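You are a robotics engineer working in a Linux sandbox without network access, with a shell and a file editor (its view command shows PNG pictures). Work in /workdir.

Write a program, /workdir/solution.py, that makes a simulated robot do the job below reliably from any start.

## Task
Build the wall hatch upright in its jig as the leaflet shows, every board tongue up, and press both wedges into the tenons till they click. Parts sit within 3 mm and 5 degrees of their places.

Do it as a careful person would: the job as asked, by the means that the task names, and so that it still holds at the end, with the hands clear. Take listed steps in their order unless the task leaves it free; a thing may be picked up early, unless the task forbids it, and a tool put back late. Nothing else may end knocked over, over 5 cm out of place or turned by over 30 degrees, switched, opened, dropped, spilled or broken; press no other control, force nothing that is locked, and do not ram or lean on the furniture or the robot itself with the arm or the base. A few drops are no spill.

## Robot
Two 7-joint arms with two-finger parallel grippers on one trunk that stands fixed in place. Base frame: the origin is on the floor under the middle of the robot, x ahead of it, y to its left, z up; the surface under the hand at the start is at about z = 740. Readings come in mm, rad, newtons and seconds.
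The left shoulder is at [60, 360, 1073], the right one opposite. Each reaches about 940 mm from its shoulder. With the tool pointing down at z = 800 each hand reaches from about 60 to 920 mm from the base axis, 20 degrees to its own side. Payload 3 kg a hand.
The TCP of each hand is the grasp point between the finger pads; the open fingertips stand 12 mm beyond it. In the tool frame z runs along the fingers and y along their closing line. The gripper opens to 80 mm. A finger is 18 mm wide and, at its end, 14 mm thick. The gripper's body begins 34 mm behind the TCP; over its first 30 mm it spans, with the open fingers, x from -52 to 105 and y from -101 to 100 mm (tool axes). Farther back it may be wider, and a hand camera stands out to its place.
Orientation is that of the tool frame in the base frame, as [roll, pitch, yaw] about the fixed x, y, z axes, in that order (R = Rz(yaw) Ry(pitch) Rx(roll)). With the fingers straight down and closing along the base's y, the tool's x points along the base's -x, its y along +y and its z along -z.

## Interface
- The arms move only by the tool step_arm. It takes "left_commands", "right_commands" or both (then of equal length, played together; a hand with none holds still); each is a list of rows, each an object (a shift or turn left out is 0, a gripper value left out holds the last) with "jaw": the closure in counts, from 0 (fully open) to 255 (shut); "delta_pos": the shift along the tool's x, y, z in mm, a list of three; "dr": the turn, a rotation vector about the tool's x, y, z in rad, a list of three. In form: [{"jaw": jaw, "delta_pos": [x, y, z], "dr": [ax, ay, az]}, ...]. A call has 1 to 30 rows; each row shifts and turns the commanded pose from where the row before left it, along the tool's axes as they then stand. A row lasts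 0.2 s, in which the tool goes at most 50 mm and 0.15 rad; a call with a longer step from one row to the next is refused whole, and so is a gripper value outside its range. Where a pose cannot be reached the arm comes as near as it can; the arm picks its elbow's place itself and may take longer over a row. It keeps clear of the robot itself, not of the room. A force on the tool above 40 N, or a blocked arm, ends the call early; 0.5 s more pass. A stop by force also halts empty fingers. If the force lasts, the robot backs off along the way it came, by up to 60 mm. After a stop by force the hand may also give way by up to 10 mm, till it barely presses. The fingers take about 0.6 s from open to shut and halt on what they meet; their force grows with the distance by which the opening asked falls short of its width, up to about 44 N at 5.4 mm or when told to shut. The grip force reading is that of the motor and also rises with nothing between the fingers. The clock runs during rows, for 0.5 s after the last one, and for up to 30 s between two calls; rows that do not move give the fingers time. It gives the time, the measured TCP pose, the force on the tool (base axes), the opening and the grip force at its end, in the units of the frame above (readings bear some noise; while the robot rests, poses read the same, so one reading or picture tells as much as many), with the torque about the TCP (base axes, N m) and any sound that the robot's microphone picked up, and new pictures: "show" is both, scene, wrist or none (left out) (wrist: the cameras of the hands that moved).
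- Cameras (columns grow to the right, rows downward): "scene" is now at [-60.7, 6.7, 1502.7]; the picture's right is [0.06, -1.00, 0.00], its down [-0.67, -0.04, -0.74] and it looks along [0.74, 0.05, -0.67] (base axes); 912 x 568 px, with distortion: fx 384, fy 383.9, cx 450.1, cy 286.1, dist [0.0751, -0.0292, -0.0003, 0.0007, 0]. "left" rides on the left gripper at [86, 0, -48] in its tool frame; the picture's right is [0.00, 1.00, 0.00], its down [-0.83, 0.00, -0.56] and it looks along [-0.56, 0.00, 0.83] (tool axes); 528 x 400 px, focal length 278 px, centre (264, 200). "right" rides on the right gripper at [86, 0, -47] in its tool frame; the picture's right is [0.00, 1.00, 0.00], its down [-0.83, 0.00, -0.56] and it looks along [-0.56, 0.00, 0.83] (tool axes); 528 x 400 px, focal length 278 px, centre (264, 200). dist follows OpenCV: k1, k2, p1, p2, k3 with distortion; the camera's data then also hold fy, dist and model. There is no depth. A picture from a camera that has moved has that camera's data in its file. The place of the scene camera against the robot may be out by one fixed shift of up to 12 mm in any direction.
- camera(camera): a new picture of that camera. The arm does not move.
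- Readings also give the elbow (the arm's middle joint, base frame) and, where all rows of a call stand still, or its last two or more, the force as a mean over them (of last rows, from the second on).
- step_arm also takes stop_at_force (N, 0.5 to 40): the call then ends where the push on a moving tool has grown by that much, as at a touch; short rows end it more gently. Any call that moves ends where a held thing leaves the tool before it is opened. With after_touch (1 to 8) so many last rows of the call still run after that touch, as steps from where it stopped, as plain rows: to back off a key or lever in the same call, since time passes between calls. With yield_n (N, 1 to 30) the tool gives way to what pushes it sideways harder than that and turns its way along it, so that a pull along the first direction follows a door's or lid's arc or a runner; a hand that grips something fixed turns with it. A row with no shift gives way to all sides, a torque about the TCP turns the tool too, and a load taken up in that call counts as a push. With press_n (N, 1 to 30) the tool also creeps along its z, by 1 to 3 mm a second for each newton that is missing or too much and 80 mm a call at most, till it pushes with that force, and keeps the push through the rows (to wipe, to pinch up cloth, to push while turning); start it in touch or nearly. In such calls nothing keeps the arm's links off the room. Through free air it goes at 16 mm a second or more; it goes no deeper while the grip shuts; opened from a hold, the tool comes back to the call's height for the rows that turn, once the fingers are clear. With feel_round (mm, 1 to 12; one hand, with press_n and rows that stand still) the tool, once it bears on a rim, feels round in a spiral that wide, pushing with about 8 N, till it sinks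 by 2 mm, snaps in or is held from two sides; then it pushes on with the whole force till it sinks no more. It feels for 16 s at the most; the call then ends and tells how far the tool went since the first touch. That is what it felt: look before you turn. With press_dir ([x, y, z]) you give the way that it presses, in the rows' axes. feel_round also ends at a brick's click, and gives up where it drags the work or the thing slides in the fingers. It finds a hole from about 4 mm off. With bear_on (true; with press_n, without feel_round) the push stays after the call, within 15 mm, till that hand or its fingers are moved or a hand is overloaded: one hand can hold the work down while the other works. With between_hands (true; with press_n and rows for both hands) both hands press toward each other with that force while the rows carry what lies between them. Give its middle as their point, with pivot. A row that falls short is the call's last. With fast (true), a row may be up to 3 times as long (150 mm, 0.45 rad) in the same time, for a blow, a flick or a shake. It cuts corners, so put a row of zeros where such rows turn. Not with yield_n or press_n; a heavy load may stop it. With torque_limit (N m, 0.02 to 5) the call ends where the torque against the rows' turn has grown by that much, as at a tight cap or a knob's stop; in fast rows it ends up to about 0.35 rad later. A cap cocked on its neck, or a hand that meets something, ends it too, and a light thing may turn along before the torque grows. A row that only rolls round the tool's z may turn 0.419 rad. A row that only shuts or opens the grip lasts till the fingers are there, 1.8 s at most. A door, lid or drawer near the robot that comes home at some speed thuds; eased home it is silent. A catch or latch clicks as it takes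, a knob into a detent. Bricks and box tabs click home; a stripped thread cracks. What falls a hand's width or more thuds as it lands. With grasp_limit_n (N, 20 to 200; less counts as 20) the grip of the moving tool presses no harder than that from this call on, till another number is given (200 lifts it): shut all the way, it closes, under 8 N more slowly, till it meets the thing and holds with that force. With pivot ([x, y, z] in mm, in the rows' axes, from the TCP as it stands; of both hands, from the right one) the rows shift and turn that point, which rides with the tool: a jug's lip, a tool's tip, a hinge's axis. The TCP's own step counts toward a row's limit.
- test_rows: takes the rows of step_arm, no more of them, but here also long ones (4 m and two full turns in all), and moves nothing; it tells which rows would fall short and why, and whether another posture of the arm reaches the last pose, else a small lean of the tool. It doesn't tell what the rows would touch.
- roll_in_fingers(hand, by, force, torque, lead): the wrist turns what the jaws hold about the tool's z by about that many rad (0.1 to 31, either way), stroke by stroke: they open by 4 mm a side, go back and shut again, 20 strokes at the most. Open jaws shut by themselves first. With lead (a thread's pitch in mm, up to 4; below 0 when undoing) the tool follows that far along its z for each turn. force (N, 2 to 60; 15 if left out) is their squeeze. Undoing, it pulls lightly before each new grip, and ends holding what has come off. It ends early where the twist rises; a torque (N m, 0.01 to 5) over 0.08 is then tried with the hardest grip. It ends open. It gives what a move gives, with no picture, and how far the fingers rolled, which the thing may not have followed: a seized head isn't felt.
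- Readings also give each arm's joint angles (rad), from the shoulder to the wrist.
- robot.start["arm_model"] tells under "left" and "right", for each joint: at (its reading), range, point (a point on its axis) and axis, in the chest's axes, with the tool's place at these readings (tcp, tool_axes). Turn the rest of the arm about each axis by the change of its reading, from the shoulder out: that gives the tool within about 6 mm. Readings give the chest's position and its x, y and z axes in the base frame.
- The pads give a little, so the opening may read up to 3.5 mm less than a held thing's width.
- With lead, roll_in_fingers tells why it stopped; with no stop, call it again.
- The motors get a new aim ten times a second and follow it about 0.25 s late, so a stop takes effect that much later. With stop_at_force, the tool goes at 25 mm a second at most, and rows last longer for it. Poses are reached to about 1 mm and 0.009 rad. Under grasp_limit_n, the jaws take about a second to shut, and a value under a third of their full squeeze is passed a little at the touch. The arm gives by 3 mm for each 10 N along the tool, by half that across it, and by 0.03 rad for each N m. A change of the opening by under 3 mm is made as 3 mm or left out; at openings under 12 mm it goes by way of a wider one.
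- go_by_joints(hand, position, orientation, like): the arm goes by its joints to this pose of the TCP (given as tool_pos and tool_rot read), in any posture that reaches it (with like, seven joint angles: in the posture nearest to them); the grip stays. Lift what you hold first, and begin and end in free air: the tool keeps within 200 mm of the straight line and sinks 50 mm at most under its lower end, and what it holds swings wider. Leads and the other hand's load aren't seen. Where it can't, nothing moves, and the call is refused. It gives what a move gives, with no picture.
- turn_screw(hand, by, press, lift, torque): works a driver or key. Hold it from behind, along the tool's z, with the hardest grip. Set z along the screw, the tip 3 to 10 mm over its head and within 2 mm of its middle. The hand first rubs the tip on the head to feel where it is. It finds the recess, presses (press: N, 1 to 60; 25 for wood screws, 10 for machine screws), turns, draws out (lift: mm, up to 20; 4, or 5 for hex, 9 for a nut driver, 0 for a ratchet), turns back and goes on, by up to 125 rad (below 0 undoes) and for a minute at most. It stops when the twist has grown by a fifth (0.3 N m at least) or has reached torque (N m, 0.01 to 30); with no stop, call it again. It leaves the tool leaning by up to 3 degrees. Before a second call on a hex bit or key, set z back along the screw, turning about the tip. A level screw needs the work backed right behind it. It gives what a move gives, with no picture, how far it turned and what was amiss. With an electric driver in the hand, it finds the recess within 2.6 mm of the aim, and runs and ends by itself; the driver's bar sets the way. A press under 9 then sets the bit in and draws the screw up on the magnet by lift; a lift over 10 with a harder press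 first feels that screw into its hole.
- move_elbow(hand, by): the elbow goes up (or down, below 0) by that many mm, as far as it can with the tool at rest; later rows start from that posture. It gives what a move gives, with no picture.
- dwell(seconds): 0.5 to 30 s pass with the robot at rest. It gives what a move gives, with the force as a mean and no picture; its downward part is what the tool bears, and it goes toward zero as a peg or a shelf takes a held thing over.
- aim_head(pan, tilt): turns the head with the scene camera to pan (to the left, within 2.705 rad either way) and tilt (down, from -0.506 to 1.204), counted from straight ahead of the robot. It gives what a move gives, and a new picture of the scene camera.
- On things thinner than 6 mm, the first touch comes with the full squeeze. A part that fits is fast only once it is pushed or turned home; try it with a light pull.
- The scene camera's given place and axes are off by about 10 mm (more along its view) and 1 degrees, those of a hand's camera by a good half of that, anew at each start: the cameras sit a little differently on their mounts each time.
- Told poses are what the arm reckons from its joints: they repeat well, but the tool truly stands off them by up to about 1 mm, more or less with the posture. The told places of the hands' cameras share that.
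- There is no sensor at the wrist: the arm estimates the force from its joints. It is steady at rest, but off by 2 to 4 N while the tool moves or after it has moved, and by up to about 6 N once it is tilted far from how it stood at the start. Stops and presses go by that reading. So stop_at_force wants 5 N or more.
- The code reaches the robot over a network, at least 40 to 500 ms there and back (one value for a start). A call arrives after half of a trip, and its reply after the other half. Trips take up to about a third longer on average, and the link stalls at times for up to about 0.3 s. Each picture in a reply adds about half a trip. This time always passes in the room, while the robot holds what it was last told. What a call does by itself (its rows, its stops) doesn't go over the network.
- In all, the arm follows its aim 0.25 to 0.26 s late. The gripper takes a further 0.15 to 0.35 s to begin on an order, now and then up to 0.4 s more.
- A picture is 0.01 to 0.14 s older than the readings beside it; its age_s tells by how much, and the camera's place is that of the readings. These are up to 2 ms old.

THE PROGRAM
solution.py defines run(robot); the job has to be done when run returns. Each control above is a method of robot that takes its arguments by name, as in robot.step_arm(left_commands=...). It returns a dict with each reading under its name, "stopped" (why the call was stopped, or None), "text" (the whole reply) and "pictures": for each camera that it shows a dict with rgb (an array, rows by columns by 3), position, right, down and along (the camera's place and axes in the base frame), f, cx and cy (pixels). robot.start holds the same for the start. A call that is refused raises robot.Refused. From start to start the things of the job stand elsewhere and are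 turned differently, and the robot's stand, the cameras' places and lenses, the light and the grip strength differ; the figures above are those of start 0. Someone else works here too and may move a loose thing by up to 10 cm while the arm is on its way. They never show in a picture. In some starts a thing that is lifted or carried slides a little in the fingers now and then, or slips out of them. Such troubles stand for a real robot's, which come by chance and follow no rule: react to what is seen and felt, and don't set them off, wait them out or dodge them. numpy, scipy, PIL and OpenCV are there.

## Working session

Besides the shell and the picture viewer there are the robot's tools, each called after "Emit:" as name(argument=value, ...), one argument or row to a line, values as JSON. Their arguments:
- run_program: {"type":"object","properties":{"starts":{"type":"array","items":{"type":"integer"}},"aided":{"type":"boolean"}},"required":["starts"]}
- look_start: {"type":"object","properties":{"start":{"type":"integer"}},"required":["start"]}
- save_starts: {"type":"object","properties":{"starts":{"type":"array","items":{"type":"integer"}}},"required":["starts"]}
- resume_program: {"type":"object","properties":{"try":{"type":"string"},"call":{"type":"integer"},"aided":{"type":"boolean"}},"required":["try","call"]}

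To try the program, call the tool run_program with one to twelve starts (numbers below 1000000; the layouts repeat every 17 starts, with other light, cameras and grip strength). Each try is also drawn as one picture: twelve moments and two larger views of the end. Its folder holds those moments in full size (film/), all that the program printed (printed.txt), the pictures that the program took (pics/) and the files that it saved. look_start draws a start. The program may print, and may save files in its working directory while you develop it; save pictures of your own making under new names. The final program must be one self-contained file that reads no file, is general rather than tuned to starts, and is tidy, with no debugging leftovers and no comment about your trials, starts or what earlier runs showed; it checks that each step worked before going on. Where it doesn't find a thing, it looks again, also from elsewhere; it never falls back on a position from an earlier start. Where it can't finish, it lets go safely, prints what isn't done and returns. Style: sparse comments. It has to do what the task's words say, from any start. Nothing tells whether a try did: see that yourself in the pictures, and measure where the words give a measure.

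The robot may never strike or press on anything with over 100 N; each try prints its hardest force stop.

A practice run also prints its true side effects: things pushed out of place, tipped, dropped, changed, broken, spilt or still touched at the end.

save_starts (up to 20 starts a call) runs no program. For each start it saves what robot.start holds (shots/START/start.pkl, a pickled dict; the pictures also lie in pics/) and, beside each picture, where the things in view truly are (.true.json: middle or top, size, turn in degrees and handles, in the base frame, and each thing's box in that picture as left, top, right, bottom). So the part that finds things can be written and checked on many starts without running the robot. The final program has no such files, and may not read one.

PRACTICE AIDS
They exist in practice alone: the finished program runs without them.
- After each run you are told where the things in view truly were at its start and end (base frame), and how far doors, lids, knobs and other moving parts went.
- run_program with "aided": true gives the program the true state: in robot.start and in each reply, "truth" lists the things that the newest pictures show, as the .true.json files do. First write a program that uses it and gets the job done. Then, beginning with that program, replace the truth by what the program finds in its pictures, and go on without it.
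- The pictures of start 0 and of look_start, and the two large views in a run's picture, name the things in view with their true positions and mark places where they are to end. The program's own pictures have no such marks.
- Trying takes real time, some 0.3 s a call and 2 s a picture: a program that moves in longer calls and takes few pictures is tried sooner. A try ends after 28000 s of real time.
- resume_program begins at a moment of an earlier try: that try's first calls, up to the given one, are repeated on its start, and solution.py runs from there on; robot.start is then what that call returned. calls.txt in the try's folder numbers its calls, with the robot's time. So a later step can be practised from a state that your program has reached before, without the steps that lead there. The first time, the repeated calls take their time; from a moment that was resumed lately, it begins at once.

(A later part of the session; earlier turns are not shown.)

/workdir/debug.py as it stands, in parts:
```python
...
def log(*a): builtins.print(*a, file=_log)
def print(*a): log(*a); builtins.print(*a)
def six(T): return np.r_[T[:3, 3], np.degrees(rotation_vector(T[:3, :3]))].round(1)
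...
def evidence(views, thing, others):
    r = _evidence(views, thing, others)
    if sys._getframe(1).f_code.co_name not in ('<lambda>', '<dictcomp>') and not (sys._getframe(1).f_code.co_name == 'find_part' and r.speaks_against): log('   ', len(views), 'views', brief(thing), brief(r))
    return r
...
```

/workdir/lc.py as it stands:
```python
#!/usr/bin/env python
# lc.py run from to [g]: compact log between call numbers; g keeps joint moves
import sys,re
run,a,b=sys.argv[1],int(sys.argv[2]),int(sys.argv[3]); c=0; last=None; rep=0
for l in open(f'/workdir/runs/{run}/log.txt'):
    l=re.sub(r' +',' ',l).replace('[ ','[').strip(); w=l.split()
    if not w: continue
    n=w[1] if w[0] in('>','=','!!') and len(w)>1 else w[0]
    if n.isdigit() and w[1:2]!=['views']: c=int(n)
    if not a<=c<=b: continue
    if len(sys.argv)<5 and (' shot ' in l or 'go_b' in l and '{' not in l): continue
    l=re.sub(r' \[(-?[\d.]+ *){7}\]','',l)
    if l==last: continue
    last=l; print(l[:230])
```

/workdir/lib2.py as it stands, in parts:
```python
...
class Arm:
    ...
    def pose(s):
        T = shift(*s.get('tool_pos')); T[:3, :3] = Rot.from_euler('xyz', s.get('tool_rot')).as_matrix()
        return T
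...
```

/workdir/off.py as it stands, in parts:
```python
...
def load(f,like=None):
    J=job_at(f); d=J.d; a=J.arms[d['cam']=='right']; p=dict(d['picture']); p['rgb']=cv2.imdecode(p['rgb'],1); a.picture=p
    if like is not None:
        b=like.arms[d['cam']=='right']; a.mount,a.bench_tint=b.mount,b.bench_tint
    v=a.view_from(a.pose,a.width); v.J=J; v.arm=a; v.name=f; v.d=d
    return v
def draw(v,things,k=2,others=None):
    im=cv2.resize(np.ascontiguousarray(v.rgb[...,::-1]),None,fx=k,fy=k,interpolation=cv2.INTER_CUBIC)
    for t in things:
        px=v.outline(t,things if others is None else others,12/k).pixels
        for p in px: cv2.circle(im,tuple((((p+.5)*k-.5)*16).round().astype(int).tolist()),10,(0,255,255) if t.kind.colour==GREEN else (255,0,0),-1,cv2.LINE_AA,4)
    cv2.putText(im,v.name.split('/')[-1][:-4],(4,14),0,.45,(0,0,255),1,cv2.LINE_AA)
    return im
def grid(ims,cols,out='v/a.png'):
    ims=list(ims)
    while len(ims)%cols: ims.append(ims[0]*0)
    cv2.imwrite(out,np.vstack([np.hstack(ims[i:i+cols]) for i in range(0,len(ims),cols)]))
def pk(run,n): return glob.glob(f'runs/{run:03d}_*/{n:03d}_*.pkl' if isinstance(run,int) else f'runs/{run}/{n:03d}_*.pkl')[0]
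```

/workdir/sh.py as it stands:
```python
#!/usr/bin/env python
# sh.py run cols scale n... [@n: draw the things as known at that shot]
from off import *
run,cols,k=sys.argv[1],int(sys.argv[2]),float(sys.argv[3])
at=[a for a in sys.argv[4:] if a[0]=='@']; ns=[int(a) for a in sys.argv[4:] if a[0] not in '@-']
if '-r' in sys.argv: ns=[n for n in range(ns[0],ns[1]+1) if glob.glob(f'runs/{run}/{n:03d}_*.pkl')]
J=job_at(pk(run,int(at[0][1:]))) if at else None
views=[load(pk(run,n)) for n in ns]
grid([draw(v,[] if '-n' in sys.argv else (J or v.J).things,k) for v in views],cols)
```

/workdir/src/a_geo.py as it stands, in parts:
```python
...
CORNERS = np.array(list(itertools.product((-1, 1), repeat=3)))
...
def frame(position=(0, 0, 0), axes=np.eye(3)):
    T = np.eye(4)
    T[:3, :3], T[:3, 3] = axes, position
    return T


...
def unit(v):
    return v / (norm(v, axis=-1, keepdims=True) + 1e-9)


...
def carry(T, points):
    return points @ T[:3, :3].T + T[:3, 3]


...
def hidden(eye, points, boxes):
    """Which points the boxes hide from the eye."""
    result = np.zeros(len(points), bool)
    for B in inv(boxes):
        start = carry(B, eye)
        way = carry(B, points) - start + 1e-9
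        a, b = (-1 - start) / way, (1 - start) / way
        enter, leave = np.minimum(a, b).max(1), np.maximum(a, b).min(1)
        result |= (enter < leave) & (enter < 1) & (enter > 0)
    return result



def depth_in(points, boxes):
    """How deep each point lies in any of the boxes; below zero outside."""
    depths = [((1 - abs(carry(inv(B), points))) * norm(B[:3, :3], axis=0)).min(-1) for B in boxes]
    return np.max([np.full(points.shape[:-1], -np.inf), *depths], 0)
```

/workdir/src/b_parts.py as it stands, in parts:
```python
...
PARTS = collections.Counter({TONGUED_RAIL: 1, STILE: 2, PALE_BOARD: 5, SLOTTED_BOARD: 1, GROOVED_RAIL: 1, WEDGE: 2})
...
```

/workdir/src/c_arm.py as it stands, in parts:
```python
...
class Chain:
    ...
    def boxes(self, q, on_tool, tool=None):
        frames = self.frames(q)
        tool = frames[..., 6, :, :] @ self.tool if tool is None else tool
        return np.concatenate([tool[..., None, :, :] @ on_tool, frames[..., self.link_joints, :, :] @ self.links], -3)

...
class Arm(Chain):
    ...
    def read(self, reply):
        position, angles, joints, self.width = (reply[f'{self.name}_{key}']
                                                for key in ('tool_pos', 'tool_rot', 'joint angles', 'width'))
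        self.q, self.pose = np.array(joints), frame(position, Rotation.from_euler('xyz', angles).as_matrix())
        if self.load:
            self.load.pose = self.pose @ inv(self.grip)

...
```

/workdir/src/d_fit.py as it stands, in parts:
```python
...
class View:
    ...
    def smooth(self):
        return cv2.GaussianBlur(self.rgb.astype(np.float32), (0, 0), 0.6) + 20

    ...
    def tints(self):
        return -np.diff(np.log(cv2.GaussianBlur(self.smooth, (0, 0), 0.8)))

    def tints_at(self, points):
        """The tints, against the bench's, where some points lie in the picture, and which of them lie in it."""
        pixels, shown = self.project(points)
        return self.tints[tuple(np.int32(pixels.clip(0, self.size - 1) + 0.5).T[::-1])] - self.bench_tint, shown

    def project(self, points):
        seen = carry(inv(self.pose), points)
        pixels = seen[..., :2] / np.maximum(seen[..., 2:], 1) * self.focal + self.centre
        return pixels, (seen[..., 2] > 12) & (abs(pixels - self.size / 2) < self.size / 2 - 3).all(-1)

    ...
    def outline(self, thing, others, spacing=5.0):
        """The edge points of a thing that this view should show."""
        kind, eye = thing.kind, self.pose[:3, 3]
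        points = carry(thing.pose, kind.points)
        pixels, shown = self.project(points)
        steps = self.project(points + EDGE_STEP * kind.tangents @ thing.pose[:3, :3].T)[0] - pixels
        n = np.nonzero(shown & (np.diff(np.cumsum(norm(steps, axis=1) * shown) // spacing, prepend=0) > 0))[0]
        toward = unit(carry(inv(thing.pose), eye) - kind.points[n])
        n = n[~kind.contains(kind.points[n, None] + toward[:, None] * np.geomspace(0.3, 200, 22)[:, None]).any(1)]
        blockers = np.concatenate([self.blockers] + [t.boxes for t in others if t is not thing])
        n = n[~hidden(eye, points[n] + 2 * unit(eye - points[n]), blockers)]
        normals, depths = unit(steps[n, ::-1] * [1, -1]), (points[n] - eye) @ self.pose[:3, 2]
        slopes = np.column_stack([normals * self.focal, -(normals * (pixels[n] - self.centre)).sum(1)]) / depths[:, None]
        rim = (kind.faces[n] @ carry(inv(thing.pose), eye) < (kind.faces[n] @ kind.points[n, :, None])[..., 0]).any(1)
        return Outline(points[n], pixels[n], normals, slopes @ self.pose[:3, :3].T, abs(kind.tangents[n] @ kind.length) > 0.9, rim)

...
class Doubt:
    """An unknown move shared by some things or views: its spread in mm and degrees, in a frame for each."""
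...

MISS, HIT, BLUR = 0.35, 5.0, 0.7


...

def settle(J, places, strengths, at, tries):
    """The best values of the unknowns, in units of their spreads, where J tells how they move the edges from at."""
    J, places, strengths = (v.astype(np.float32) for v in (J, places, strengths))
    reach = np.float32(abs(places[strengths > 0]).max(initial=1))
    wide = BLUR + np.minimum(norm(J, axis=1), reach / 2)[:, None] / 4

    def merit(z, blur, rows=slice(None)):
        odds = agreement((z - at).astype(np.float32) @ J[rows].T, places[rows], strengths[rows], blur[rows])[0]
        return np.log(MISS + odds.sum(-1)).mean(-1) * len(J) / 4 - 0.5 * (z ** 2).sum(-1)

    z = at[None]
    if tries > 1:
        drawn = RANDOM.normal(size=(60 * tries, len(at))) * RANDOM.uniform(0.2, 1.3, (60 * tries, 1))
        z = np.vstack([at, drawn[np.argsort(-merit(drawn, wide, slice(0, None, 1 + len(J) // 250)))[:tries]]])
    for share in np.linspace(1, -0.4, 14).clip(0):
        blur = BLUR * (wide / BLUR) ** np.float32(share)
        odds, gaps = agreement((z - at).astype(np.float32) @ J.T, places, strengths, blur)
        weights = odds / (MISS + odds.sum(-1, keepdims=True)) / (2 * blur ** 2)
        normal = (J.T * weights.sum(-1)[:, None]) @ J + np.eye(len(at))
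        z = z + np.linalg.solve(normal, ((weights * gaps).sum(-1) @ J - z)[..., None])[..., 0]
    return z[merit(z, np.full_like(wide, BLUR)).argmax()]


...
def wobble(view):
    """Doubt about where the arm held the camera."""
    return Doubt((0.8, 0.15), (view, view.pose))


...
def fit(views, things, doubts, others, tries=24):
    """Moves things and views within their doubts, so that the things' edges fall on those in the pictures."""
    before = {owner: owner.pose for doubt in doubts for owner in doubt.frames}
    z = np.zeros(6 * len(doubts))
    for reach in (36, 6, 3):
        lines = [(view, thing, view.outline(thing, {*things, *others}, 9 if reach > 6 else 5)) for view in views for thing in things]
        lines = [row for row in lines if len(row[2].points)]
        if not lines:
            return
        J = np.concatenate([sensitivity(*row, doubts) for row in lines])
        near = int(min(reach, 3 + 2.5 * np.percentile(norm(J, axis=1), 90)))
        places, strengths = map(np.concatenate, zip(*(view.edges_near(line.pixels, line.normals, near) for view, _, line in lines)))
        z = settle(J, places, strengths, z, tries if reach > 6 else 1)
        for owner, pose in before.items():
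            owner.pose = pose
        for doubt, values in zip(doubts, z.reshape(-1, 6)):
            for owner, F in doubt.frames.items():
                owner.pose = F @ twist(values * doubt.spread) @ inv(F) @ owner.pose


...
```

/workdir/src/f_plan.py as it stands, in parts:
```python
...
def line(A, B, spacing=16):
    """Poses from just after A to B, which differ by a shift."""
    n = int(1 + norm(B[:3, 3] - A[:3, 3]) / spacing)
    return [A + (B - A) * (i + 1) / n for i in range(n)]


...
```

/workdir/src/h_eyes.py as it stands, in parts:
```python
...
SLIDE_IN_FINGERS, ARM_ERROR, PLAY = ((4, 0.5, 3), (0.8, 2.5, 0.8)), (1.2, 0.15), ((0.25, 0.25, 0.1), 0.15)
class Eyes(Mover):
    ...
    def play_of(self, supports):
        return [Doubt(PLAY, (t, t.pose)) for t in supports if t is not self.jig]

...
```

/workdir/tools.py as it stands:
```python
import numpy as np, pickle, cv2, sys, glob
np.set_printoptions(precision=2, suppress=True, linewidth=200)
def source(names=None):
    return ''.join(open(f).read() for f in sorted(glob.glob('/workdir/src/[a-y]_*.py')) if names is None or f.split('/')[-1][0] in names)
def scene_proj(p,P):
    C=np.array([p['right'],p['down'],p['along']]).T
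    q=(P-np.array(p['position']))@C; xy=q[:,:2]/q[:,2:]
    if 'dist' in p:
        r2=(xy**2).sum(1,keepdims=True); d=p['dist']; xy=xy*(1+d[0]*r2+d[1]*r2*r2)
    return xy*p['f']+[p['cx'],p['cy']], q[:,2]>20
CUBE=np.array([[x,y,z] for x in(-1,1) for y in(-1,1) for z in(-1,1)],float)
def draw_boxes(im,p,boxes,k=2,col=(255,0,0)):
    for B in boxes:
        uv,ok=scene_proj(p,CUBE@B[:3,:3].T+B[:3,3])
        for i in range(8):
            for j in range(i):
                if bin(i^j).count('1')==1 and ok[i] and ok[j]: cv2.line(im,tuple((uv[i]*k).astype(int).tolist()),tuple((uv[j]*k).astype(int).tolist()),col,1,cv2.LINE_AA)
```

View /workdir/v/a.png

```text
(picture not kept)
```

```bash
cd /workdir && ./lc.py 020_start0 88 118 | grep -v " step "| head -30; echo;  ./lc.py 020_start0 498 506; echo; ./lc.py 020_start2 160 200 | head -40;  ./lc.py 020_start2 488 494; echo;  ./lc.py 020_start8 500 636 | grep -v " step " | grep -v "8 views"; ./lc.py 020_start10 178 186; ./lc.py 020_start10 630 660
```

```text
2 views tongued rail[785.6 1.2 769.1] E(585 0.68 0.65 0.95)
PLACED bottom rail cpu 51
> 90 pick [left stile right stile]
> 93 check_pick left stile[783.1 276.7 753.5]
1 views stile[783.2 275.3 753.5] E(-124 0.04 0.05 0.34)
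!! 94 check_pick Lost lost track of a stile
> 94 search [[[stile]] [[stile]]]
4 views pale board[644.9 -304.8 766.6] E(43 0.57 0.48 0.95)
4 views pale board[694.8 -303.9 767. ] E(3 nan nan nan)
4 views slotted board[746.3 -303.9 765.8] E(0 nan nan nan)
4 views pale board[796.1 -304.2 765.9] E(0 nan nan nan)
4 views pale board[845.7 -304. 765.5] E(42 0.80 nan 1.00)
4 views pale board[894.8 -303.7 764.4] E(39 0.63 nan 1.00)
4 views wedge[659.6 22.6 763.6] E(38 0.68 nan 0.97)
4 views wedge[660.6 -25.8 763.9] E(25 0.73 nan 0.76)
4 views stile[833. 350.7 751.1] E(868 0.62 0.58 1.00)
4 views grooved rail[800.8 440.5 754.8] E(670 0.52 0.60 1.00)
> 105 find_missing [. . . ..4] [[[stile]] [[stile]]]
4 views stile[785.1 114.2 893.3] E(-198 0.09 0.54 0.09)
4 views stile[786.8 -110.5 894.6] E(4 nan nan nan)
4 views stile[725.7 257.6 751.1] E(791 0.58 0.50 1.00)
4 views stile[725.8 257.5 750.9] E(664 0.54 0.34 1.00)
4 views stile[725.9 257.6 750.8] E(697 0.50 0.40 1.00)
4 views stile[726. 257.6 750.7] E(664 0.49 0.36 1.00)
4 views stile[725.7 257.6 751.1] E(790 0.58 0.50 1.00)
> 105 pick [left stile right stile]
> 107 check_pick left stile[725.7 257.6 751.1]
1 views stile[725.7 258.3 752.7] E(152 0.50 0.39 1.00)
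> 112 measure left [] {}
2 views stile[725.1 258.5 807.7] E(319 0.70 nan 1.00)

499 980.6 r step [660.7, -27.0, 838.2] w 21.9 [-0.4, 0.0, -0.2]
> 499 check_pick right wedge[660.6 -25.8 763.9]
1 views wedge[660.2 -23.3 764.6] E(39 0.69 0.65 1.00)
501 982.2 r step [660.2, -24.2, 839.0] w 21.9 [-0.7, 0.2, -0.8]
502 985.4 r step [659.5, -24.0, 783.2] w 21.9 [0.5, 0.9, -1.1]
503 986.8 r step [659.5, -24.1, 783.3] w 12.3 [0.6, 0.5, -1.1]
504 988.7 r step [660.3, -23.9, 838.8] w 0.0 [0.5, -0.3, -1.2] {'stopped in row 6 (right hand)': 'the held thing left the tool; the commanded pose is now the measured one'}
!! 504 pick Lost lost track of a wedge
> 504 search [[[wedge]] [[wedge]]]

3 views stile[785.1 -113.7 943.3] E(687 0.71 0.65 1.00)
in hand change stile[785.1 -113.7 943.3] 1.6s
truth grooved stile [785.0, -114.0, 945.0] 90.0 0
162 301.4 r step [785.3, -115.7, 1064.2] w 13.8 [0.3, -3.2, 1.1]
163 302.9 r step [784.9, -115.7, 1049.5] w 13.8 [-1.0, -1.7, 1.0]
164 304.4 r step [784.7, -115.8, 1034.1] w 13.8 [-1.6, -1.4, 3.2]
= 164 lower right 1034.1 9 -> 0.0
165 306.1 r step [784.5, -115.6, 1017.3] w 13.8 [-0.5, -1.0, 7.6]
= 165 lower right 1013.1 16 -> 4.2
= 165 enter right right stile 1016.1 0 -> True
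166 307.7 r step [784.3, -115.7, 1017.3] w 25.9 [-0.1, -1.1, 2.2]
167 309.0 r step [784.6, -115.6, 1050.5] w 25.9 [-0.8, -0.2, -0.5]
> 167 confirm right stile stile[785.2 -113.1 894.1] left False
> 167 locate_seated stile[785.2 -113.1 894.1] [tongued rail[785.2 -1.1 768.6]] left
1 views stile[781.7 -111.2 896.1] E(146 0.68 0.57 1.00)
> 170 press_home stile[781.7 -111.2 896.1] 2.1
171 314.8 r step [784.9, -115.4, 1050.2] w 0.0 [0.7, -1.0, -0.1]
173 319.5 r step [780.2, -113.4, 1048.4] w 0.0 [-2.5, -1.1, 17.2]
= 173 lower right 1037.5 18 -> 10.9
174 320.9 r step [779.7, -113.5, 1106.1] w 0.0 [0.2, -2.1, 0.2]
> 174 locate_seated stile[781.7 -111.2 896.1] [tongued rail[785.4 -1. 768.6]] left
1 views stile[780.5 -110.9 896.2] E(156 0.69 0.58 1.00)
!! 175 confirm Trouble the right stile is not in its place
> 175 pick [right stile]
177 323.8 r step [778.5, -113.6, 1076.3] w 23.0 [-1.0, -1.1, 0.8]
> 177 check_pick right stile[780.5 -110.9 896.2]
1 views stile[785.3 -112.5 894.9] E(157 0.71 0.55 1.00)
179 325.0 r step [785.0, -116.6, 1074.2] w 23.0 [-1.9, -1.5, 0.6]
180 328.1 r step [784.8, -116.9, 1019.3] w 23.0 [-0.4, -1.3, 3.0]
181 329.4 r step [784.7, -116.8, 1019.4] w 13.8 [-0.5, -1.2, 2.7]
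182 331.3 r step [784.8, -116.5, 1074.3] w 13.8 [1.0, -2.2, -1.0]
> 182 measure right [] {}
1 views stile[785.3 -112.4 951. ] E(179 0.71 0.48 1.00)
in hand change stile[785.3 -112.4 951. ] 0.1s
truth grooved stile [785.0, -113.0, 951.0] 89.0 0
> 183 insert right right stile . [0. 0. 0.] 0
> 184 measure right [[tongued rail[785.6 -0.9 768.6]] 0.8] {}
3 views stile[786.6 -112.2 940.8] E(479 0.73 0.61 1.00)
in hand change stile[786.6 -112.2 940.8] 1.3s
truth grooved stile [786.0, -113.0, 942.0] 90.0 0
490 901.9 l step [785.6, 447.3, 820.0] w 34.6 [-0.1, 0.5, 1.1]
> 490 check_pick left grooved rail[809.8 453.5 758.5]
1 views grooved rail[809.9 453.3 758.5] E(-164 0.00 nan 0.00)
!! 491 check_pick Lost lost track of a grooved rail
> 491 search [[[grooved rail]]]
493 905.2 l step [726.5, 452.9, 1005.5] w 79.9 [1.5, 1.0, 0.3]

2 views wedge[786.2 -116.3 1036.2] E(47 0.77 0.79 1.00)
PLACED right wedge cpu 128
> 501 pick [left wedge]
> 505 check_pick left wedge[659.6 24.1 764.6]
1 views wedge[659.4 23.7 764.7] E(36 0.66 0.71 0.58)
!! 506 check_pick Lost lost track of a wedge
> 506 search [[[wedge]]]
> 529 find_missing [. . . ..8] [[[wedge]]]
> 529 pick [left wedge]
> 534 check_pick left wedge[659.1 24. 765.2]
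1 views wedge[659.3 23.9 765.3] E(37 0.70 0.67 0.62)
!! 535 check_pick Lost lost track of a wedge
> 535 search [[[wedge]]]
> 556 find_missing [. . . ..8] [[[wedge]]]
> 556 pick [left wedge]
> 560 check_pick left wedge[658.8 24.4 765.4]
1 views wedge[659.3 24.3 765.5] E(38 0.67 0.68 0.67)
!! 561 check_pick Lost lost track of a wedge
> 561 search [[[wedge]]]
> 582 find_missing [. . . ..8] [[[wedge]]]
> 582 pick [left wedge]
> 586 check_pick left wedge[659.2 24.1 765.4]
1 views wedge[659.2 23.9 765.3] E(34 0.61 0.70 0.79)
> 591 measure left [] {}
1 views wedge[658.7 24.4 819.8] E(61 0.84 0.79 0.19)
1 views wedge[658.7 24.7 819.7] E(61 0.85 0.81 0.19)
1 views wedge[658.7 24.3 819.7] E(60 0.84 0.78 0.19)
1 views wedge[658.9 24.4 821.4] E(57 0.83 0.70 0.16)
3 views wedge[659. 24.3 819.6] E(77 0.80 0.73 0.53)
3 views wedge[659. 24.4 819.6] E(77 0.79 0.73 0.53)
3 views wedge[658.5 23.9 824.6] E(58 0.67 0.43 0.44)
3 views wedge[659.1 13.8 852.4] E(9 0.16 0.38 0.02)
5 views wedge[659. 24.4 819.6] E(110 0.76 0.70 0.74)
5 views wedge[659.2 24.3 819.6] E(112 0.74 0.67 0.72)
5 views wedge[659.3 25.6 829.7] E(46 0.64 0.27 0.47)
5 views wedge[660.1 39. 831. ] E(33 0.38 0.47 0.40)
!! can not make out the wedge in the left hand
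> 598 measure left [] {}
1 views wedge[658.7 24.3 820.1] E(61 0.85 0.77 0.23)
1 views wedge[658.4 23.4 817.3] E(41 0.77 0.68 0.19)
1 views wedge[658.7 24.2 821.6] E(57 0.84 0.69 0.35)
1 views wedge[659. 24.1 821.9] E(45 0.72 0.43 0.29)
3 views wedge[659.2 24. 819.9] E(106 0.74 0.69 0.60)
3 views wedge[659.3 24.2 819.9] E(107 0.74 0.70 0.61)
3 views wedge[660.3 28.3 818.7] E(27 0.48 0.26 0.70)
3 views wedge[658.2 20.6 822.1] E(35 0.53 0.28 0.67)
5 views wedge[659.4 24. 819.9] E(137 0.74 0.67 0.71)
5 views wedge[659.4 24. 819.9] E(156 0.73 0.69 0.71)
5 views wedge[659.6 25.9 819.2] E(122 0.70 0.60 0.65)
5 views wedge[661. 28.9 813.1] E(57 0.53 0.31 0.75)
!! can not make out the wedge in the left hand
> 605 measure left [] {}
1 views wedge[659. 24.8 819.9] E(61 0.84 0.78 0.23)
1 views wedge[659. 24.1 817.3] E(41 0.81 0.69 0.16)
1 views wedge[659.3 25.1 822.1] E(39 0.60 0.36 0.39)
1 views wedge[659.1 20.1 809.8] E(39 0.61 0.34 0.10)
3 views wedge[659.3 24.3 819.8] E(99 0.80 0.77 0.68)
3 views wedge[659.4 24.2 819.8] E(99 0.80 0.77 0.68)
3 views wedge[659.5 24.3 820.8] E(113 0.79 0.61 0.72)
3 views wedge[657.6 21.7 830.5] E(8 0.33 0.28 0.62)
5 views wedge[659.5 24.2 819.9] E(149 0.73 0.73 0.75)
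in hand change wedge[659.5 24.2 819.9] 1.7s
truth tenon wedge [659.0, 25.0, 819.0] -89.0 1
> 612 insert left left wedge . [0. 0. 0.] 0
> 616 measure left [[stile[785. 110.8 894.3] grooved rail[786.7 -0.6 1019.5]] 0.8] {}
2 views wedge[785.7 115. 1073.9] E(103 0.76 0.79 0.96)
in hand change wedge[785.7 115. 1073.9] 1.9s
truth tenon wedge [785.0, 115.0, 1074.0] -88.0 0
= 624 lower left 1063.4 9 -> 0.8
= 625 lower left 1052.4 16 -> 4.6
= 626 lower left 1043.4 30 -> 12.4
= 626 enter left left wedge 1055.4 0 -> True
> 628 confirm left wedge wedge[786. 114.9 1035.8] right True
> 628 locate_seated wedge[786. 114.9 1035.8] [stile[785.5 110.9 894.3] grooved rail[786.5 -0.6 1019.4]] right
2 views wedge[786.1 115. 1036. ] E(63 0.70 0.80 1.00)
PLACED left wedge cpu 145
The hatch is built and both wedges have clicked.
> 631 let_go
calls 636 clock 1172.5 cpu 152 270:refused; 363:refused; 506:check_pick:lost track of a wedge; 535:check_pick:lost track of a wedge; 561:check_pick:lost track of a wedge; 598:measure:can not make out the wedge in the left hand; 60
179 330.7 r step [695.1, -304.7, 830.7] w 20.8 [3.7, 0.4, -0.6]
> 179 check_pick right pale board[695.4 -305.2 766.9]
1 views pale board[695.6 -305.1 765.9] E(736 0.68 0.62 1.00)
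181 332.1 r step [695.2, -304.8, 830.3] w 20.8 [3.1, -0.9, -0.2]
182 335.2 r step [695.5, -305.4, 775.3] w 20.8 [0.6, -0.7, -0.1]
183 336.4 r step [695.3, -305.3, 775.2] w 11.4 [-0.2, 0.1, -0.1]
184 338.0 r step [695.0, -305.3, 830.7] w 0.0 [0.8, -0.2, -2.3] {'stopped in row 6 (right hand)': 'the held thing left the tool; the commanded pose is now the measured one'}
!! 184 pick Lost lost track of a pale board
> 184 search [[[pale board]]]
186 341.9 r step [703.0, -315.0, 1017.8] w 79.8 [0.6, -1.0, 0.0]
> 633 measure right [[stile[786.7 -112.4 894.1] grooved rail[788. -0.4 1018.4]] 0.8] {}
639 1161.2 l step [726.1, -103.1, 1018.9] w 80.0 [-2.4, 2.2, -4.2]
2 views wedge[789.2 -116.6 1073.4] E(121 0.68 0.73 0.92)
in hand change wedge[789.2 -116.6 1073.4] 2.3s
truth tenon wedge [787.0, -116.0, 1074.0] -90.0 1
641 1162.6 r step [783.9, -115.5, 1093.5] w 12.5 [0.7, -1.8, -0.6]
642 1164.1 r step [784.0, -115.5, 1079.1] w 12.5 [0.1, -0.5, 1.3]
643 1165.4 r step [783.7, -115.6, 1075.1] w 12.5 [0.9, -0.8, 1.2] {'stopped in row 1 (right hand)': "the force on the tool changed by as much as was asked; the commanded pose now lies on the row's line, as far along as the tool go
= 643 lower right 1062.7 9 -> 12.4
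644 1182.7 r step [783.9, -113.5, 1075.2] w 12.5 [-1.0, -3.1, 8.4] {'the right tool went since the first touch': [0.3, 2.2, 0.2]}
645 1184.0 r step [783.4, -112.3, 1074.9] w 12.5 [0.6, -1.0, 0.9] {'stopped in row 1 (right hand)': "the force on the tool changed by as much as was asked; the commanded pose now lies on the row's line, as far along as the tool go
= 645 lower right 1062.7 9 -> 12.2
= 645 enter right right wedge 1054.7 0 -> False
646 1185.0 r step [783.8, -112.1, 1079.0] w 12.5 [-0.5, -1.4, -1.1]
647 1186.1 r step [784.7, -115.6, 1092.0] w 12.5 [1.6, -0.7, -0.2]
> 647 measure right [] {}
1 views wedge[786.7 -115.6 1072.7] E(83 0.61 0.73 1.00)
in hand change wedge[786.7 -115.6 1072.7] 0.0s
truth tenon wedge [784.0, -116.0, 1073.0] -89.0 2
> 648 insert right right wedge . [0. 0. 0.] 0
> 652 measure right [[stile[786.4 -112.2 894. ] grooved rail[787.8 -0.3 1018.5]] 0.8] {}
2 views wedge[786.3 -116.6 1073.1] E(112 0.68 0.67 0.94)
in hand change wedge[786.3 -116.6 1073.1] 0.4s
truth tenon wedge [785.0, -117.0, 1074.0] -89.0 2
657 1203.5 r step [784.3, -116.0, 1093.7] w 12.5 [1.6, -0.1, -1.4]
658 1204.9 r step [784.7, -116.2, 1079.5] w 12.5 [0.1, -1.1, 1.1]
659 1206.4 r step [784.4, -116.3, 1063.7] w 12.5 [0.2, -1.4, 0.7]
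= 659 lower right 1063.6 9 -> 0.1
660 1207.7 r step [784.7, -116.0, 1056.2] w 12.5 [0.2, -1.8, 5.6]
= 660 lower right 1052.6 16 -> 3.6
```

```bash
cd /workdir && cat > t24.py <<'E'
from off import *
import collections
# tints of things at their known poses, per run and camera
rows=collections.defaultdict(list)
for run in sorted(glob.glob('runs/020_*')):
    fs=sorted(glob.glob(run+'/*.pkl'))[19::2]
    for f in fs:
        v=load(f); J=v.J
        for t in J.things:
            if t.kind not in PARTS: continue
            if not any(norm(t.middle-np.array(x['centre']))<5 for x in v.d['truth']): continue
            body=carry(t.pose,t.kind.inside); tints,shown=v.tints_at(body)
            if not shown.any() or norm(t.middle-v.pose[:3,3])>300: continue
            shown&=~hidden(v.pose[:3,3],body,np.concatenate([v.blockers]+[o.boxes for o in J.things if o is not t]))
            if shown.sum()>10:
                px=np.int32(v.project(body[shown])[0])
                rows[t.kind.name].append([*np.median(tints[shown],0),np.median(v.smooth[px[:,1],px[:,0],1]),int(run.split('start')[1]),v.d['cam']=='left'])
pickle.dump(dict(rows),open('tints.pkl','wb'))
for k,r in rows.items():
    r=np.array(r); print(k,len(r)); print(np.percentile(r[:,:3],[0,2,10,50,90,98,100],axis=0).T.round(3).tolist())
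r=np.array(rows['wedge']); print(r[r[:,3]==8].round(3).tolist())
E
python t24.py; ./sh.py 020_start8 3 1.2 506 592 596 -n; cp v/a.png v/b.png; ./sh.py 020_start2 3 1.2 170 175 178; python - <<'E'
import cv2,numpy as np
cv2.imwrite('/workdir/v/a.png',np.vstack([cv2.imread('/workdir/v/b.png'),cv2.imread('/workdir/v/a.png')]))
E
```

```text
tongued rail 99
[[-0.063, 0.096, 0.114, 0.137, 0.154, 0.16, 0.168], [-0.126, -0.041, -0.026, -0.008, 0.006, 0.02, 0.022], [62.304, 65.08, 68.571, 80.946, 99.193, 112.253, 118.756]]
stile 328
[[0.078, 0.09, 0.098, 0.117, 0.133, 0.142, 0.148], [-0.008, 0.013, 0.021, 0.041, 0.06, 0.073, 0.082], [60.566, 68.413, 93.84, 116.401, 139.351, 148.737, 183.19]]
wedge 125
[[0.093, 0.103, 0.114, 0.138, 0.161, 0.168, 0.185], [-0.018, -0.01, 0.0, 0.033, 0.055, 0.075, 0.095], [42.666, 46.663, 56.554, 69.93, 82.088, 96.006, 101.721]]
grooved rail 58
[[0.076, 0.079, 0.089, 0.108, 0.131, 0.145, 0.148], [0.021, 0.022, 0.025, 0.038, 0.058, 0.071, 0.073], [82.464, 84.258, 91.365, 126.326, 148.704, 159.215, 166.471]]
pale board 504
[[-0.039, -0.008, -0.001, 0.013, 0.028, 0.038, 0.05], [-0.071, -0.015, -0.004, 0.017, 0.042, 0.06, 0.074], [48.507, 114.714, 133.052, 158.238, 183.399, 201.553, 216.2]]
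slotted board 118
[[0.109, 0.12, 0.13, 0.144, 0.158, 0.163, 0.167], [-0.016, -0.005, 0.005, 0.024, 0.04, 0.053, 0.061], [61.873, 63.187, 66.698, 79.19, 92.903, 98.817, 101.201]]
[[0.123, 0.034, 63.657, 8.0, 0.0], [0.115, 0.001, 59.84, 8.0, 0.0], [0.117, 0.029, 42.666, 8.0, 1.0], [0.145, 0.04, 72.309, 8.0, 0.0], [0.135, 0.048, 69.385, 8.0, 0.0], [0.146, 0.039, 68.758, 8.0, 0.0], [0.144, 0.062, 77.64, 8.0, 0.0], [0.144, 0.042, 80.141, 8.0, 0.0], [0.154, 0.049, 67.236, 8.0, 1.0], [0.142, 0.057, 67.374, 8.0, 1.0], [0.159, 0.046, 70.669, 8.0, 1.0], [0.167, 0.055, 75.773, 8.0, 0.0], [0.143, 0.028, 75.171, 8.0, 1.0], [0.155, 0.035, 61.25, 8.0, 1.0], [0.164, 0.087, 59.831, 8.0, 1.0], [0.165, 0.08, 56.57, 8.0, 1.0], [0.185, 0.095, 61.341, 8.0, 1.0], [0.17, 0.069, 71.469, 8.0, 1.0], [0.161, 0.056, 96.204, 8.0, 0.0]]
```

```bash
cd /workdir && cat > t25.py <<'E'
# replay of measure / locate_seated fits against the truth
from off import *
import re
from multiprocessing import Pool
def centre(t):
    z=np.concatenate([carry(B,CORNERS) for B in t.kind.hull])[:,2]; return carry(t.pose,Z*(z.min()+z.max())/2)
def cases(runs):
    for run in runs:
        cur=None
        for l in open(run+'/log.txt'):
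            w=l.split()
            if not w: continue
            if w[0] in '>!!=' or w[0]=='PLACED' or 'views' in l:
                if cur and cur[2]: yield cur
                cur=None
            if w[0]=='>' and (w[2]=='measure' and '0.8]' in l or w[2]=='locate_seated'):
                P=[np.array(x.split(),float) for x in re.findall(r'[a-z]\[([-\d. ]+)\]',l)]
                cur=(run.split('/')[-1],w[2],[],P)
            elif cur and w[1:2]==['shot']: cur[2].append(int(w[0]))
def one(c):
    run,what,ns,P=c
    views=[load(pk(run,n)) for n in ns]; J=views[0].J
    near=lambda p:min(J.things,key=lambda t:norm(t.middle-p))
    truth=[np.array(x['centre']) for v in views for x in v.d['truth'] or []]
    def err(t):
        if t is J.jig: return t.pose[:3,3]-[785,0,752]
        e=min((centre(t)-x for x in truth),key=norm,default=np.full(3,99)); return e if norm(e)<8 else np.full(3,np.nan)
    if what=='measure':
        arm=next(a for a in J.arms if a.load); part=arm.load; sup=[near(p) for p in P]; own=views[0]
        doubts=[Doubt(SLIDE_IN_FINGERS,(part,arm.pose)),Doubt(ARM_ERROR,(part,arm.pose),(own,arm.pose)),*J.play_of(sup)]
    else:
        part=near(P[0]); sup=[near(p) for p in P[1:]]
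        doubts=[Doubt(((1,1,4),(1.2,0.6,0.6)),(part,part.pose@frame(part.kind.marks.mean(0)))),*J.play_of(sup)]
    e0=err(part)-np.nanmean([err(s) for s in sup],0)
    fit(views,[part,*sup],doubts+[wobble(v) for v in views],J.things)
    return (run,ns,what,part.kind.name,e0,err(part)-np.nanmean([err(s) for s in sup],0),evidence(views,part,J.things))
if __name__=='__main__':
    import warnings; warnings.simplefilter('ignore')
    for a in sys.argv[1:]: exec(a)
    C=list(cases(sorted(glob.glob('runs/019_*')+glob.glob('runs/020_*'))))
    with Pool(2) as p: Rs=p.map(one,C)
    pickle.dump([(*r[:-1],tuple(r[-1])) for r in Rs],open('fits.pkl','wb'))
    for what in('measure','locate_seated'):
        for k in PARTS:
            r=[x for x in Rs if x[2]==what and x[3]==k.name]; e=np.array([x[5] for x in r]); e0=np.array([x[4] for x in r])
            print(what[:6],k.name[:9].ljust(9),len(r),'prior',np.sqrt(np.nanmean(e0**2,0)),'mean',np.nanmean(e,0),'rms',np.sqrt(np.nanmean(e**2,0)),'max',np.nanmax(abs(e),0),'Emin',np.nanmin([x[6] for x in r],0))
    print([(x[0][4:],x[1],x[3],x[5].round(1).tolist()) for x in Rs if abs(x[5]).max()>1.9])
E
export OMP_NUM_THREADS=1 OPENBLAS_NUM_THREADS=1; time python t25.py
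```

```text
measur tongued r 9 prior [0.52 1.05 1.54] mean [ 0.49  0.68 -0.96] rms [0.79 1.07 1.19] max [2.13 2.11 2.19] Emin [499.86   0.67   0.59   0.84]
measur stile     19 prior [0.92 0.93 1.94] mean [-0.12  0.37  0.55] rms [0.47 0.6  0.87] max [1.22 1.35 1.49] Emin [450.43   0.67   0.46   0.96]
measur pale boar 44 prior [0.89 1.14 1.66] mean [-0.08  0.01  0.38] rms [0.45 0.43 0.7 ] max [1.02 1.13 1.8 ] Emin [683.93   0.58   0.51   0.89]
measur slotted b 8 prior [1.19 1.3  1.22] mean [-0.02 -0.06  0.52] rms [0.45 0.62 0.55] max [0.91 0.92 0.94] Emin [1032.98    0.65    0.51    0.87]
measur grooved r 8 prior [0.79 1.49 1.67] mean [ 0.63  0.14 -0.47] rms [1.13 0.35 0.61] max [2.07 0.68 1.04] Emin [581.52   0.66   0.62   0.97]
measur wedge     15 prior [1.   0.88 0.9 ] mean [ 0.3   0.2  -0.16] rms [0.7  0.42 0.54] max [1.42 0.8  1.78] Emin [93.49  0.68  0.65  0.88]
locate tongued r 9 prior [0.   0.33 0.25] mean [ 0.32  0.19 -1.1 ] rms [0.41 0.43 1.15] max [0.74 0.7  1.86] Emin [293.67   0.61   0.5    0.95]
locate stile     20 prior [0.96 0.45 0.46] mean [-0.41  0.37 -0.27] rms [1.59 0.77 1.  ] max [5.14 2.06 1.88] Emin [121.99   0.65   0.4    0.99]
locate pale boar 47 prior [0.45 0.61 0.72] mean [-0.13  0.07  0.41] rms [0.53 0.61 1.  ] max [1.38 1.66 2.84] Emin [116.08   0.38   0.47   0.86]
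locate slotted b 8 prior [0.42 0.45 0.71] mean [ 0.   -0.95 -0.5 ] rms [0.67 1.45 0.59] max [1.37 2.71 0.9 ] Emin [344.53   0.61   0.18   0.94]
locate grooved r 8 prior [0.46 0.39 0.44] mean [ 0.84  0.3  -0.81] rms [1.14 0.68 1.12] max [2.02 1.53 1.78] Emin [240.68   0.5    0.59   1.  ]
locate wedge     14 prior [0.47 0.27 0.34] mean [-0.01  0.1  -0.07] rms [0.4  0.25 0.32] max [1.05 0.56 0.53] Emin [40.86  0.69  0.78  0.93]
[('start1', [69, 72], 'tongued rail', [2.1, 2.1, -2.1]), ('start1', [457, 460, 465], 'grooved rail', [1.9, -0.5, 0.0]), ('start10', [236, 240], 'pale board', [-0.6, 0.0, 2.8]), ('start2', [170], 'stile', [-3.8, 1.8, 1.8]), ('start2', [175], 'stile', [-5.1, 2.1, 1.9]), ('start2', [282, 288], 'pale board', [-1.0, -0.5, 2.0]), ('start2', [443], 'slotted board', [0.7, -2.7, -0.3]), ('start2', [525, 529, 535], 'grooved rail', [2.1, 0.0, -0.5]), ('start5', [514], 'grooved rail', [2.0, 1.5, -1.8]), ('start6', [69, 72], 'tongued rail', [0.4, 1.2, -2.2])]
real	0m56.314s
user	1m44.698s
sys	0m2.478s
```

```bash
cd /workdir && cp -r src src_bak2 && python - <<'E'
p='src/a_geo.py'; s=open(p).read()
s=s.replace('''    return result



def depth_in''','''    return result


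def grown(boxes, mm):
    result = boxes.copy()
    result[..., :3, :3] *= 1 + mm / norm(boxes[..., :3, :3], axis=-2, keepdims=True)
    return result


def depth_in''').replace('''*depths], 0)

# ---''','''*depths], 0)

# ---''')
open(p,'w').write(s)
p='src/d_fit.py'; s=open(p).read()
s=s.replace('''        n = n[~hidden(eye, points[n] + 2 * unit(eye - points[n]), blockers)]
''','''        for nearer, margin in ((2, 0), (10, MARGIN)):
            n = n[~hidden(eye, points[n] + nearer * unit(eye - points[n]), grown(blockers, margin))]
''')
s=s.replace("MISS, HIT, BLUR = 0.35, 5.0, 0.7","MISS, HIT, BLUR = 0.35, 5.0, 0.7\nMARGIN, SHAPE_ERROR, TRUST = 1.5, 0.2, 0.5")
s=s.replace("def settle(J, places, strengths, at, tries):","def settle(J, places, strengths, sharpest, at, tries):")
s=s.replace("""    J, places, strengths = (v.astype(np.float32) for v in (J, places, strengths))
""","""    J, places, strengths, sharpest = (v.astype(np.float32) for v in (J, places, strengths, sharpest[:, None]))
""")
s=s.replace("wide = BLUR + np.minimum","wide = sharpest + np.minimum")
s=s.replace("blur = BLUR * (wide / BLUR) ** np.float32(share)","blur = sharpest * (wide / sharpest) ** np.float32(share)")
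s=s.replace("/ (2 * blur ** 2)","* TRUST / blur ** 2").replace("* len(J) / 4 -","* len(J) * TRUST / 2 -")
s=s.replace("merit(z, np.full_like(wide, BLUR))","merit(z, sharpest)")
s=s.replace("z = settle(J, places, strengths, z, tries if reach > 6 else 1)","""blur = np.concatenate([np.hypot(BLUR, SHAPE_ERROR * norm(line.pixels_per_mm, axis=1)) for _, _, line in lines])
        z = settle(J, places, strengths, blur, z, tries if reach > 6 else 1)""")
open(p,'w').write(s)
p='t25.py'; s=open(p).read()
s=s.replace("for a in sys.argv[1:]: exec(a)","import off\n    for a in sys.argv[1:]: exec(a,off.__dict__); exec(a)")
s=s.replace("            print(what[:6]","            if len(sys.argv)<2: print(what[:6]")
s=s.replace("    print([(x[0][4:]","    for what in('measure','locate_seated'): print(what,np.sqrt(np.nanmean(np.array([x[5] for x in Rs if x[2]==what])**2,0)),end=' ')\n    print(sys.argv[1:],[(x[0][4:]")
open(p,'w').write(s)
E
export OMP_NUM_THREADS=1 OPENBLAS_NUM_THREADS=1; for a in "MARGIN=0;SHAPE_ERROR=0" "SHAPE_ERROR=0" "TRUST=.5" "TRUST=.2" "TRUST=.1" "TRUST=.2;SHAPE_ERROR=.4"; do python t25.py "$a" | cut -c1-520; done
```

```text
measure [0.6  0.56 0.76] locate_seated [0.88 0.71 0.94] ['MARGIN=0;SHAPE_ERROR=0'] [('start1', [69, 72], 'tongued rail', [2.1, 2.1, -2.1]), ('start1', [457, 460, 465], 'grooved rail', [1.9, -0.5, 0.0]), ('start10', [236, 240], 'pale board', [-0.6, 0.0, 3.0]), ('start2', [170], 'stile', [-3.8, 1.8, 1.8]), ('start2', [175], 'stile', [-5.2, 2.1, 1.9]), ('start2', [282, 288], 'pale board', [-1.0, -0.5, 2.0]), ('start2', [443], 'slotted board', [0.8, -2.9, -0.3]), ('start2', [525, 529, 535], 'grooved rail', [2.1, 0.0, -
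measure [0.61 0.56 0.75] locate_seated [0.87 0.71 0.96] ['SHAPE_ERROR=0'] [('start1', [69, 72], 'tongued rail', [2.3, 2.2, -2.3]), ('start10', [236, 240], 'pale board', [-0.6, 0.0, 2.8]), ('start2', [170], 'stile', [-3.7, 1.8, 1.7]), ('start2', [175], 'stile', [-5.1, 2.2, 1.9]), ('start2', [282, 288], 'pale board', [-1.0, -0.5, 2.0]), ('start2', [443], 'slotted board', [0.8, -2.9, -0.3]), ('start2', [525, 529, 535], 'grooved rail', [2.2, -0.0, -0.5]), ('start8', [470], 'grooved rail', [1.8, 0.0, -2.4])]
measure [0.61 0.55 0.74] locate_seated [0.87 0.75 0.93] ['TRUST=.5'] [('start1', [69, 72], 'tongued rail', [2.1, 2.1, -2.2]), ('start10', [236, 240], 'pale board', [-0.9, 0.0, 2.7]), ('start10', [365, 370], 'pale board', [2.5, 0.5, -1.3]), ('start10', [488], 'slotted board', [-0.0, 2.3, -0.8]), ('start2', [170], 'stile', [-3.2, 1.7, 1.6]), ('start2', [175], 'stile', [-5.1, 2.3, 1.8]), ('start2', [282, 288], 'pale board', [-0.9, -0.5, 2.0]), ('start2', [443], 'slotted board', [0.4, -2.5, -0.2]), ('start2', [525, 529
measure [0.59 0.54 0.77] locate_seated [0.68 0.68 0.88] ['TRUST=.2'] [('start1', [69, 72], 'tongued rail', [1.9, 2.0, -2.1]), ('start10', [236, 240], 'pale board', [-0.6, 0.0, 2.5]), ('start2', [175], 'stile', [-4.3, 2.3, 1.7]), ('start2', [282, 288], 'pale board', [-1.0, -0.5, 1.9]), ('start2', [443], 'slotted board', [0.4, -2.4, -0.2]), ('start4', [388], 'slotted board', [0.1, 2.5, -0.6])]
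measure [0.61 0.53 0.77] locate_seated [0.64 0.61 0.85] ['TRUST=.1'] [('start10', [236, 240], 'pale board', [-0.4, -0.0, 2.1]), ('start2', [175], 'stile', [-4.0, 2.3, 1.6]), ('start2', [443], 'slotted board', [0.5, -2.0, -0.0]), ('start5', [529, 533], 'wedge', [-2.0, -0.1, 0.1])]
measure [0.6  0.52 0.74] locate_seated [0.66 0.71 0.8 ] ['TRUST=.2;SHAPE_ERROR=.4'] [('start10', [236, 240], 'pale board', [-0.3, 0.0, 1.9]), ('start2', [175], 'stile', [-4.0, 2.2, 1.4]), ('start2', [443], 'slotted board', [-0.1, -2.3, 0.1]), ('start4', [388], 'slotted board', [-0.3, 2.3, -0.5])]
```

```bash
cd /workdir && sed -i 's/MARGIN, SHAPE_ERROR, TRUST = 1.5, 0.2, 0.5/MARGIN, SHAPE_ERROR, TRUST = 1.5, 0.3, 0.15/' src/d_fit.py && cat > t26.py <<'E'
from t25 import *
import t25
C=list(cases(sorted(glob.glob('runs/019_*')+glob.glob('runs/02*'))))
ims=[]
_fit=fit
def f(views,things,d,o):
    _fit(views,things,d,o); ims.extend(draw(v,things,1.6,o) for v in views); print([six(t.pose) for t in things])
t25.fit=f
for a in sys.argv[1:]:
    r,n=a.split(':'); print(one(next(c for c in C if c[0].endswith(r) and int(n) in c[2]))[2:])
grid(ims,2)
E
python t26.py 020_start2:175 020_start2:443 020_start10:236
```

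```text
[array([ 783.13, -111.7 ,  787.44,   -0.55,   -0.85,   -2.25]), array([785.68,  -0.92, 751.59,  -0.59,   0.06, 179.99])]
('locate_seated', 'stile', array([-3.76,  1.75,  1.75]), array([-4.03,  2.3 ,  1.59]), Evidence(odds=np.float64(152.59063255843233), long_edges=np.float64(0.7039931953012393), short_edges=np.float64(0.5743734062479813), colour=np.float64(1.0)))
[array([786.01,  -1.39, 929.86,   0.43,   0.13, 179.76]), array([ 785.12,  111.4 ,  785.2 ,   -0.56,   -0.37, -179.72]), array([ 785.71, -111.61,  785.97,    0.13,    0.23,   -0.34])]
('locate_seated', 'slotted board', array([ 0.6 , -1.  , -0.26]), array([ 0.13, -2.36,  0.03]), Evidence(odds=np.float64(499.1930610973834), long_edges=np.float64(0.6696439700095629), short_edges=np.float64(0.4669906328147078), colour=np.float64(0.9402985074626866)))
[array([786.16,  -0.54, 787.29,  -0.27,   0.03, 179.61]), array([787.06, 111.58, 784.74,   0.38,   0.1 , 179.8 ]), array([ 786.26, -112.29,  786.04,    0.24,    0.19,   -0.21])]
('locate_seated', 'pale board', array([ 0.97, -0.08,  0.24]), array([-0.47, -0.01,  2.15]), Evidence(odds=np.float64(918.5741767722708), long_edges=np.float64(0.6499256765281491), short_edges=nan, colour=np.float64(1.0)))
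```

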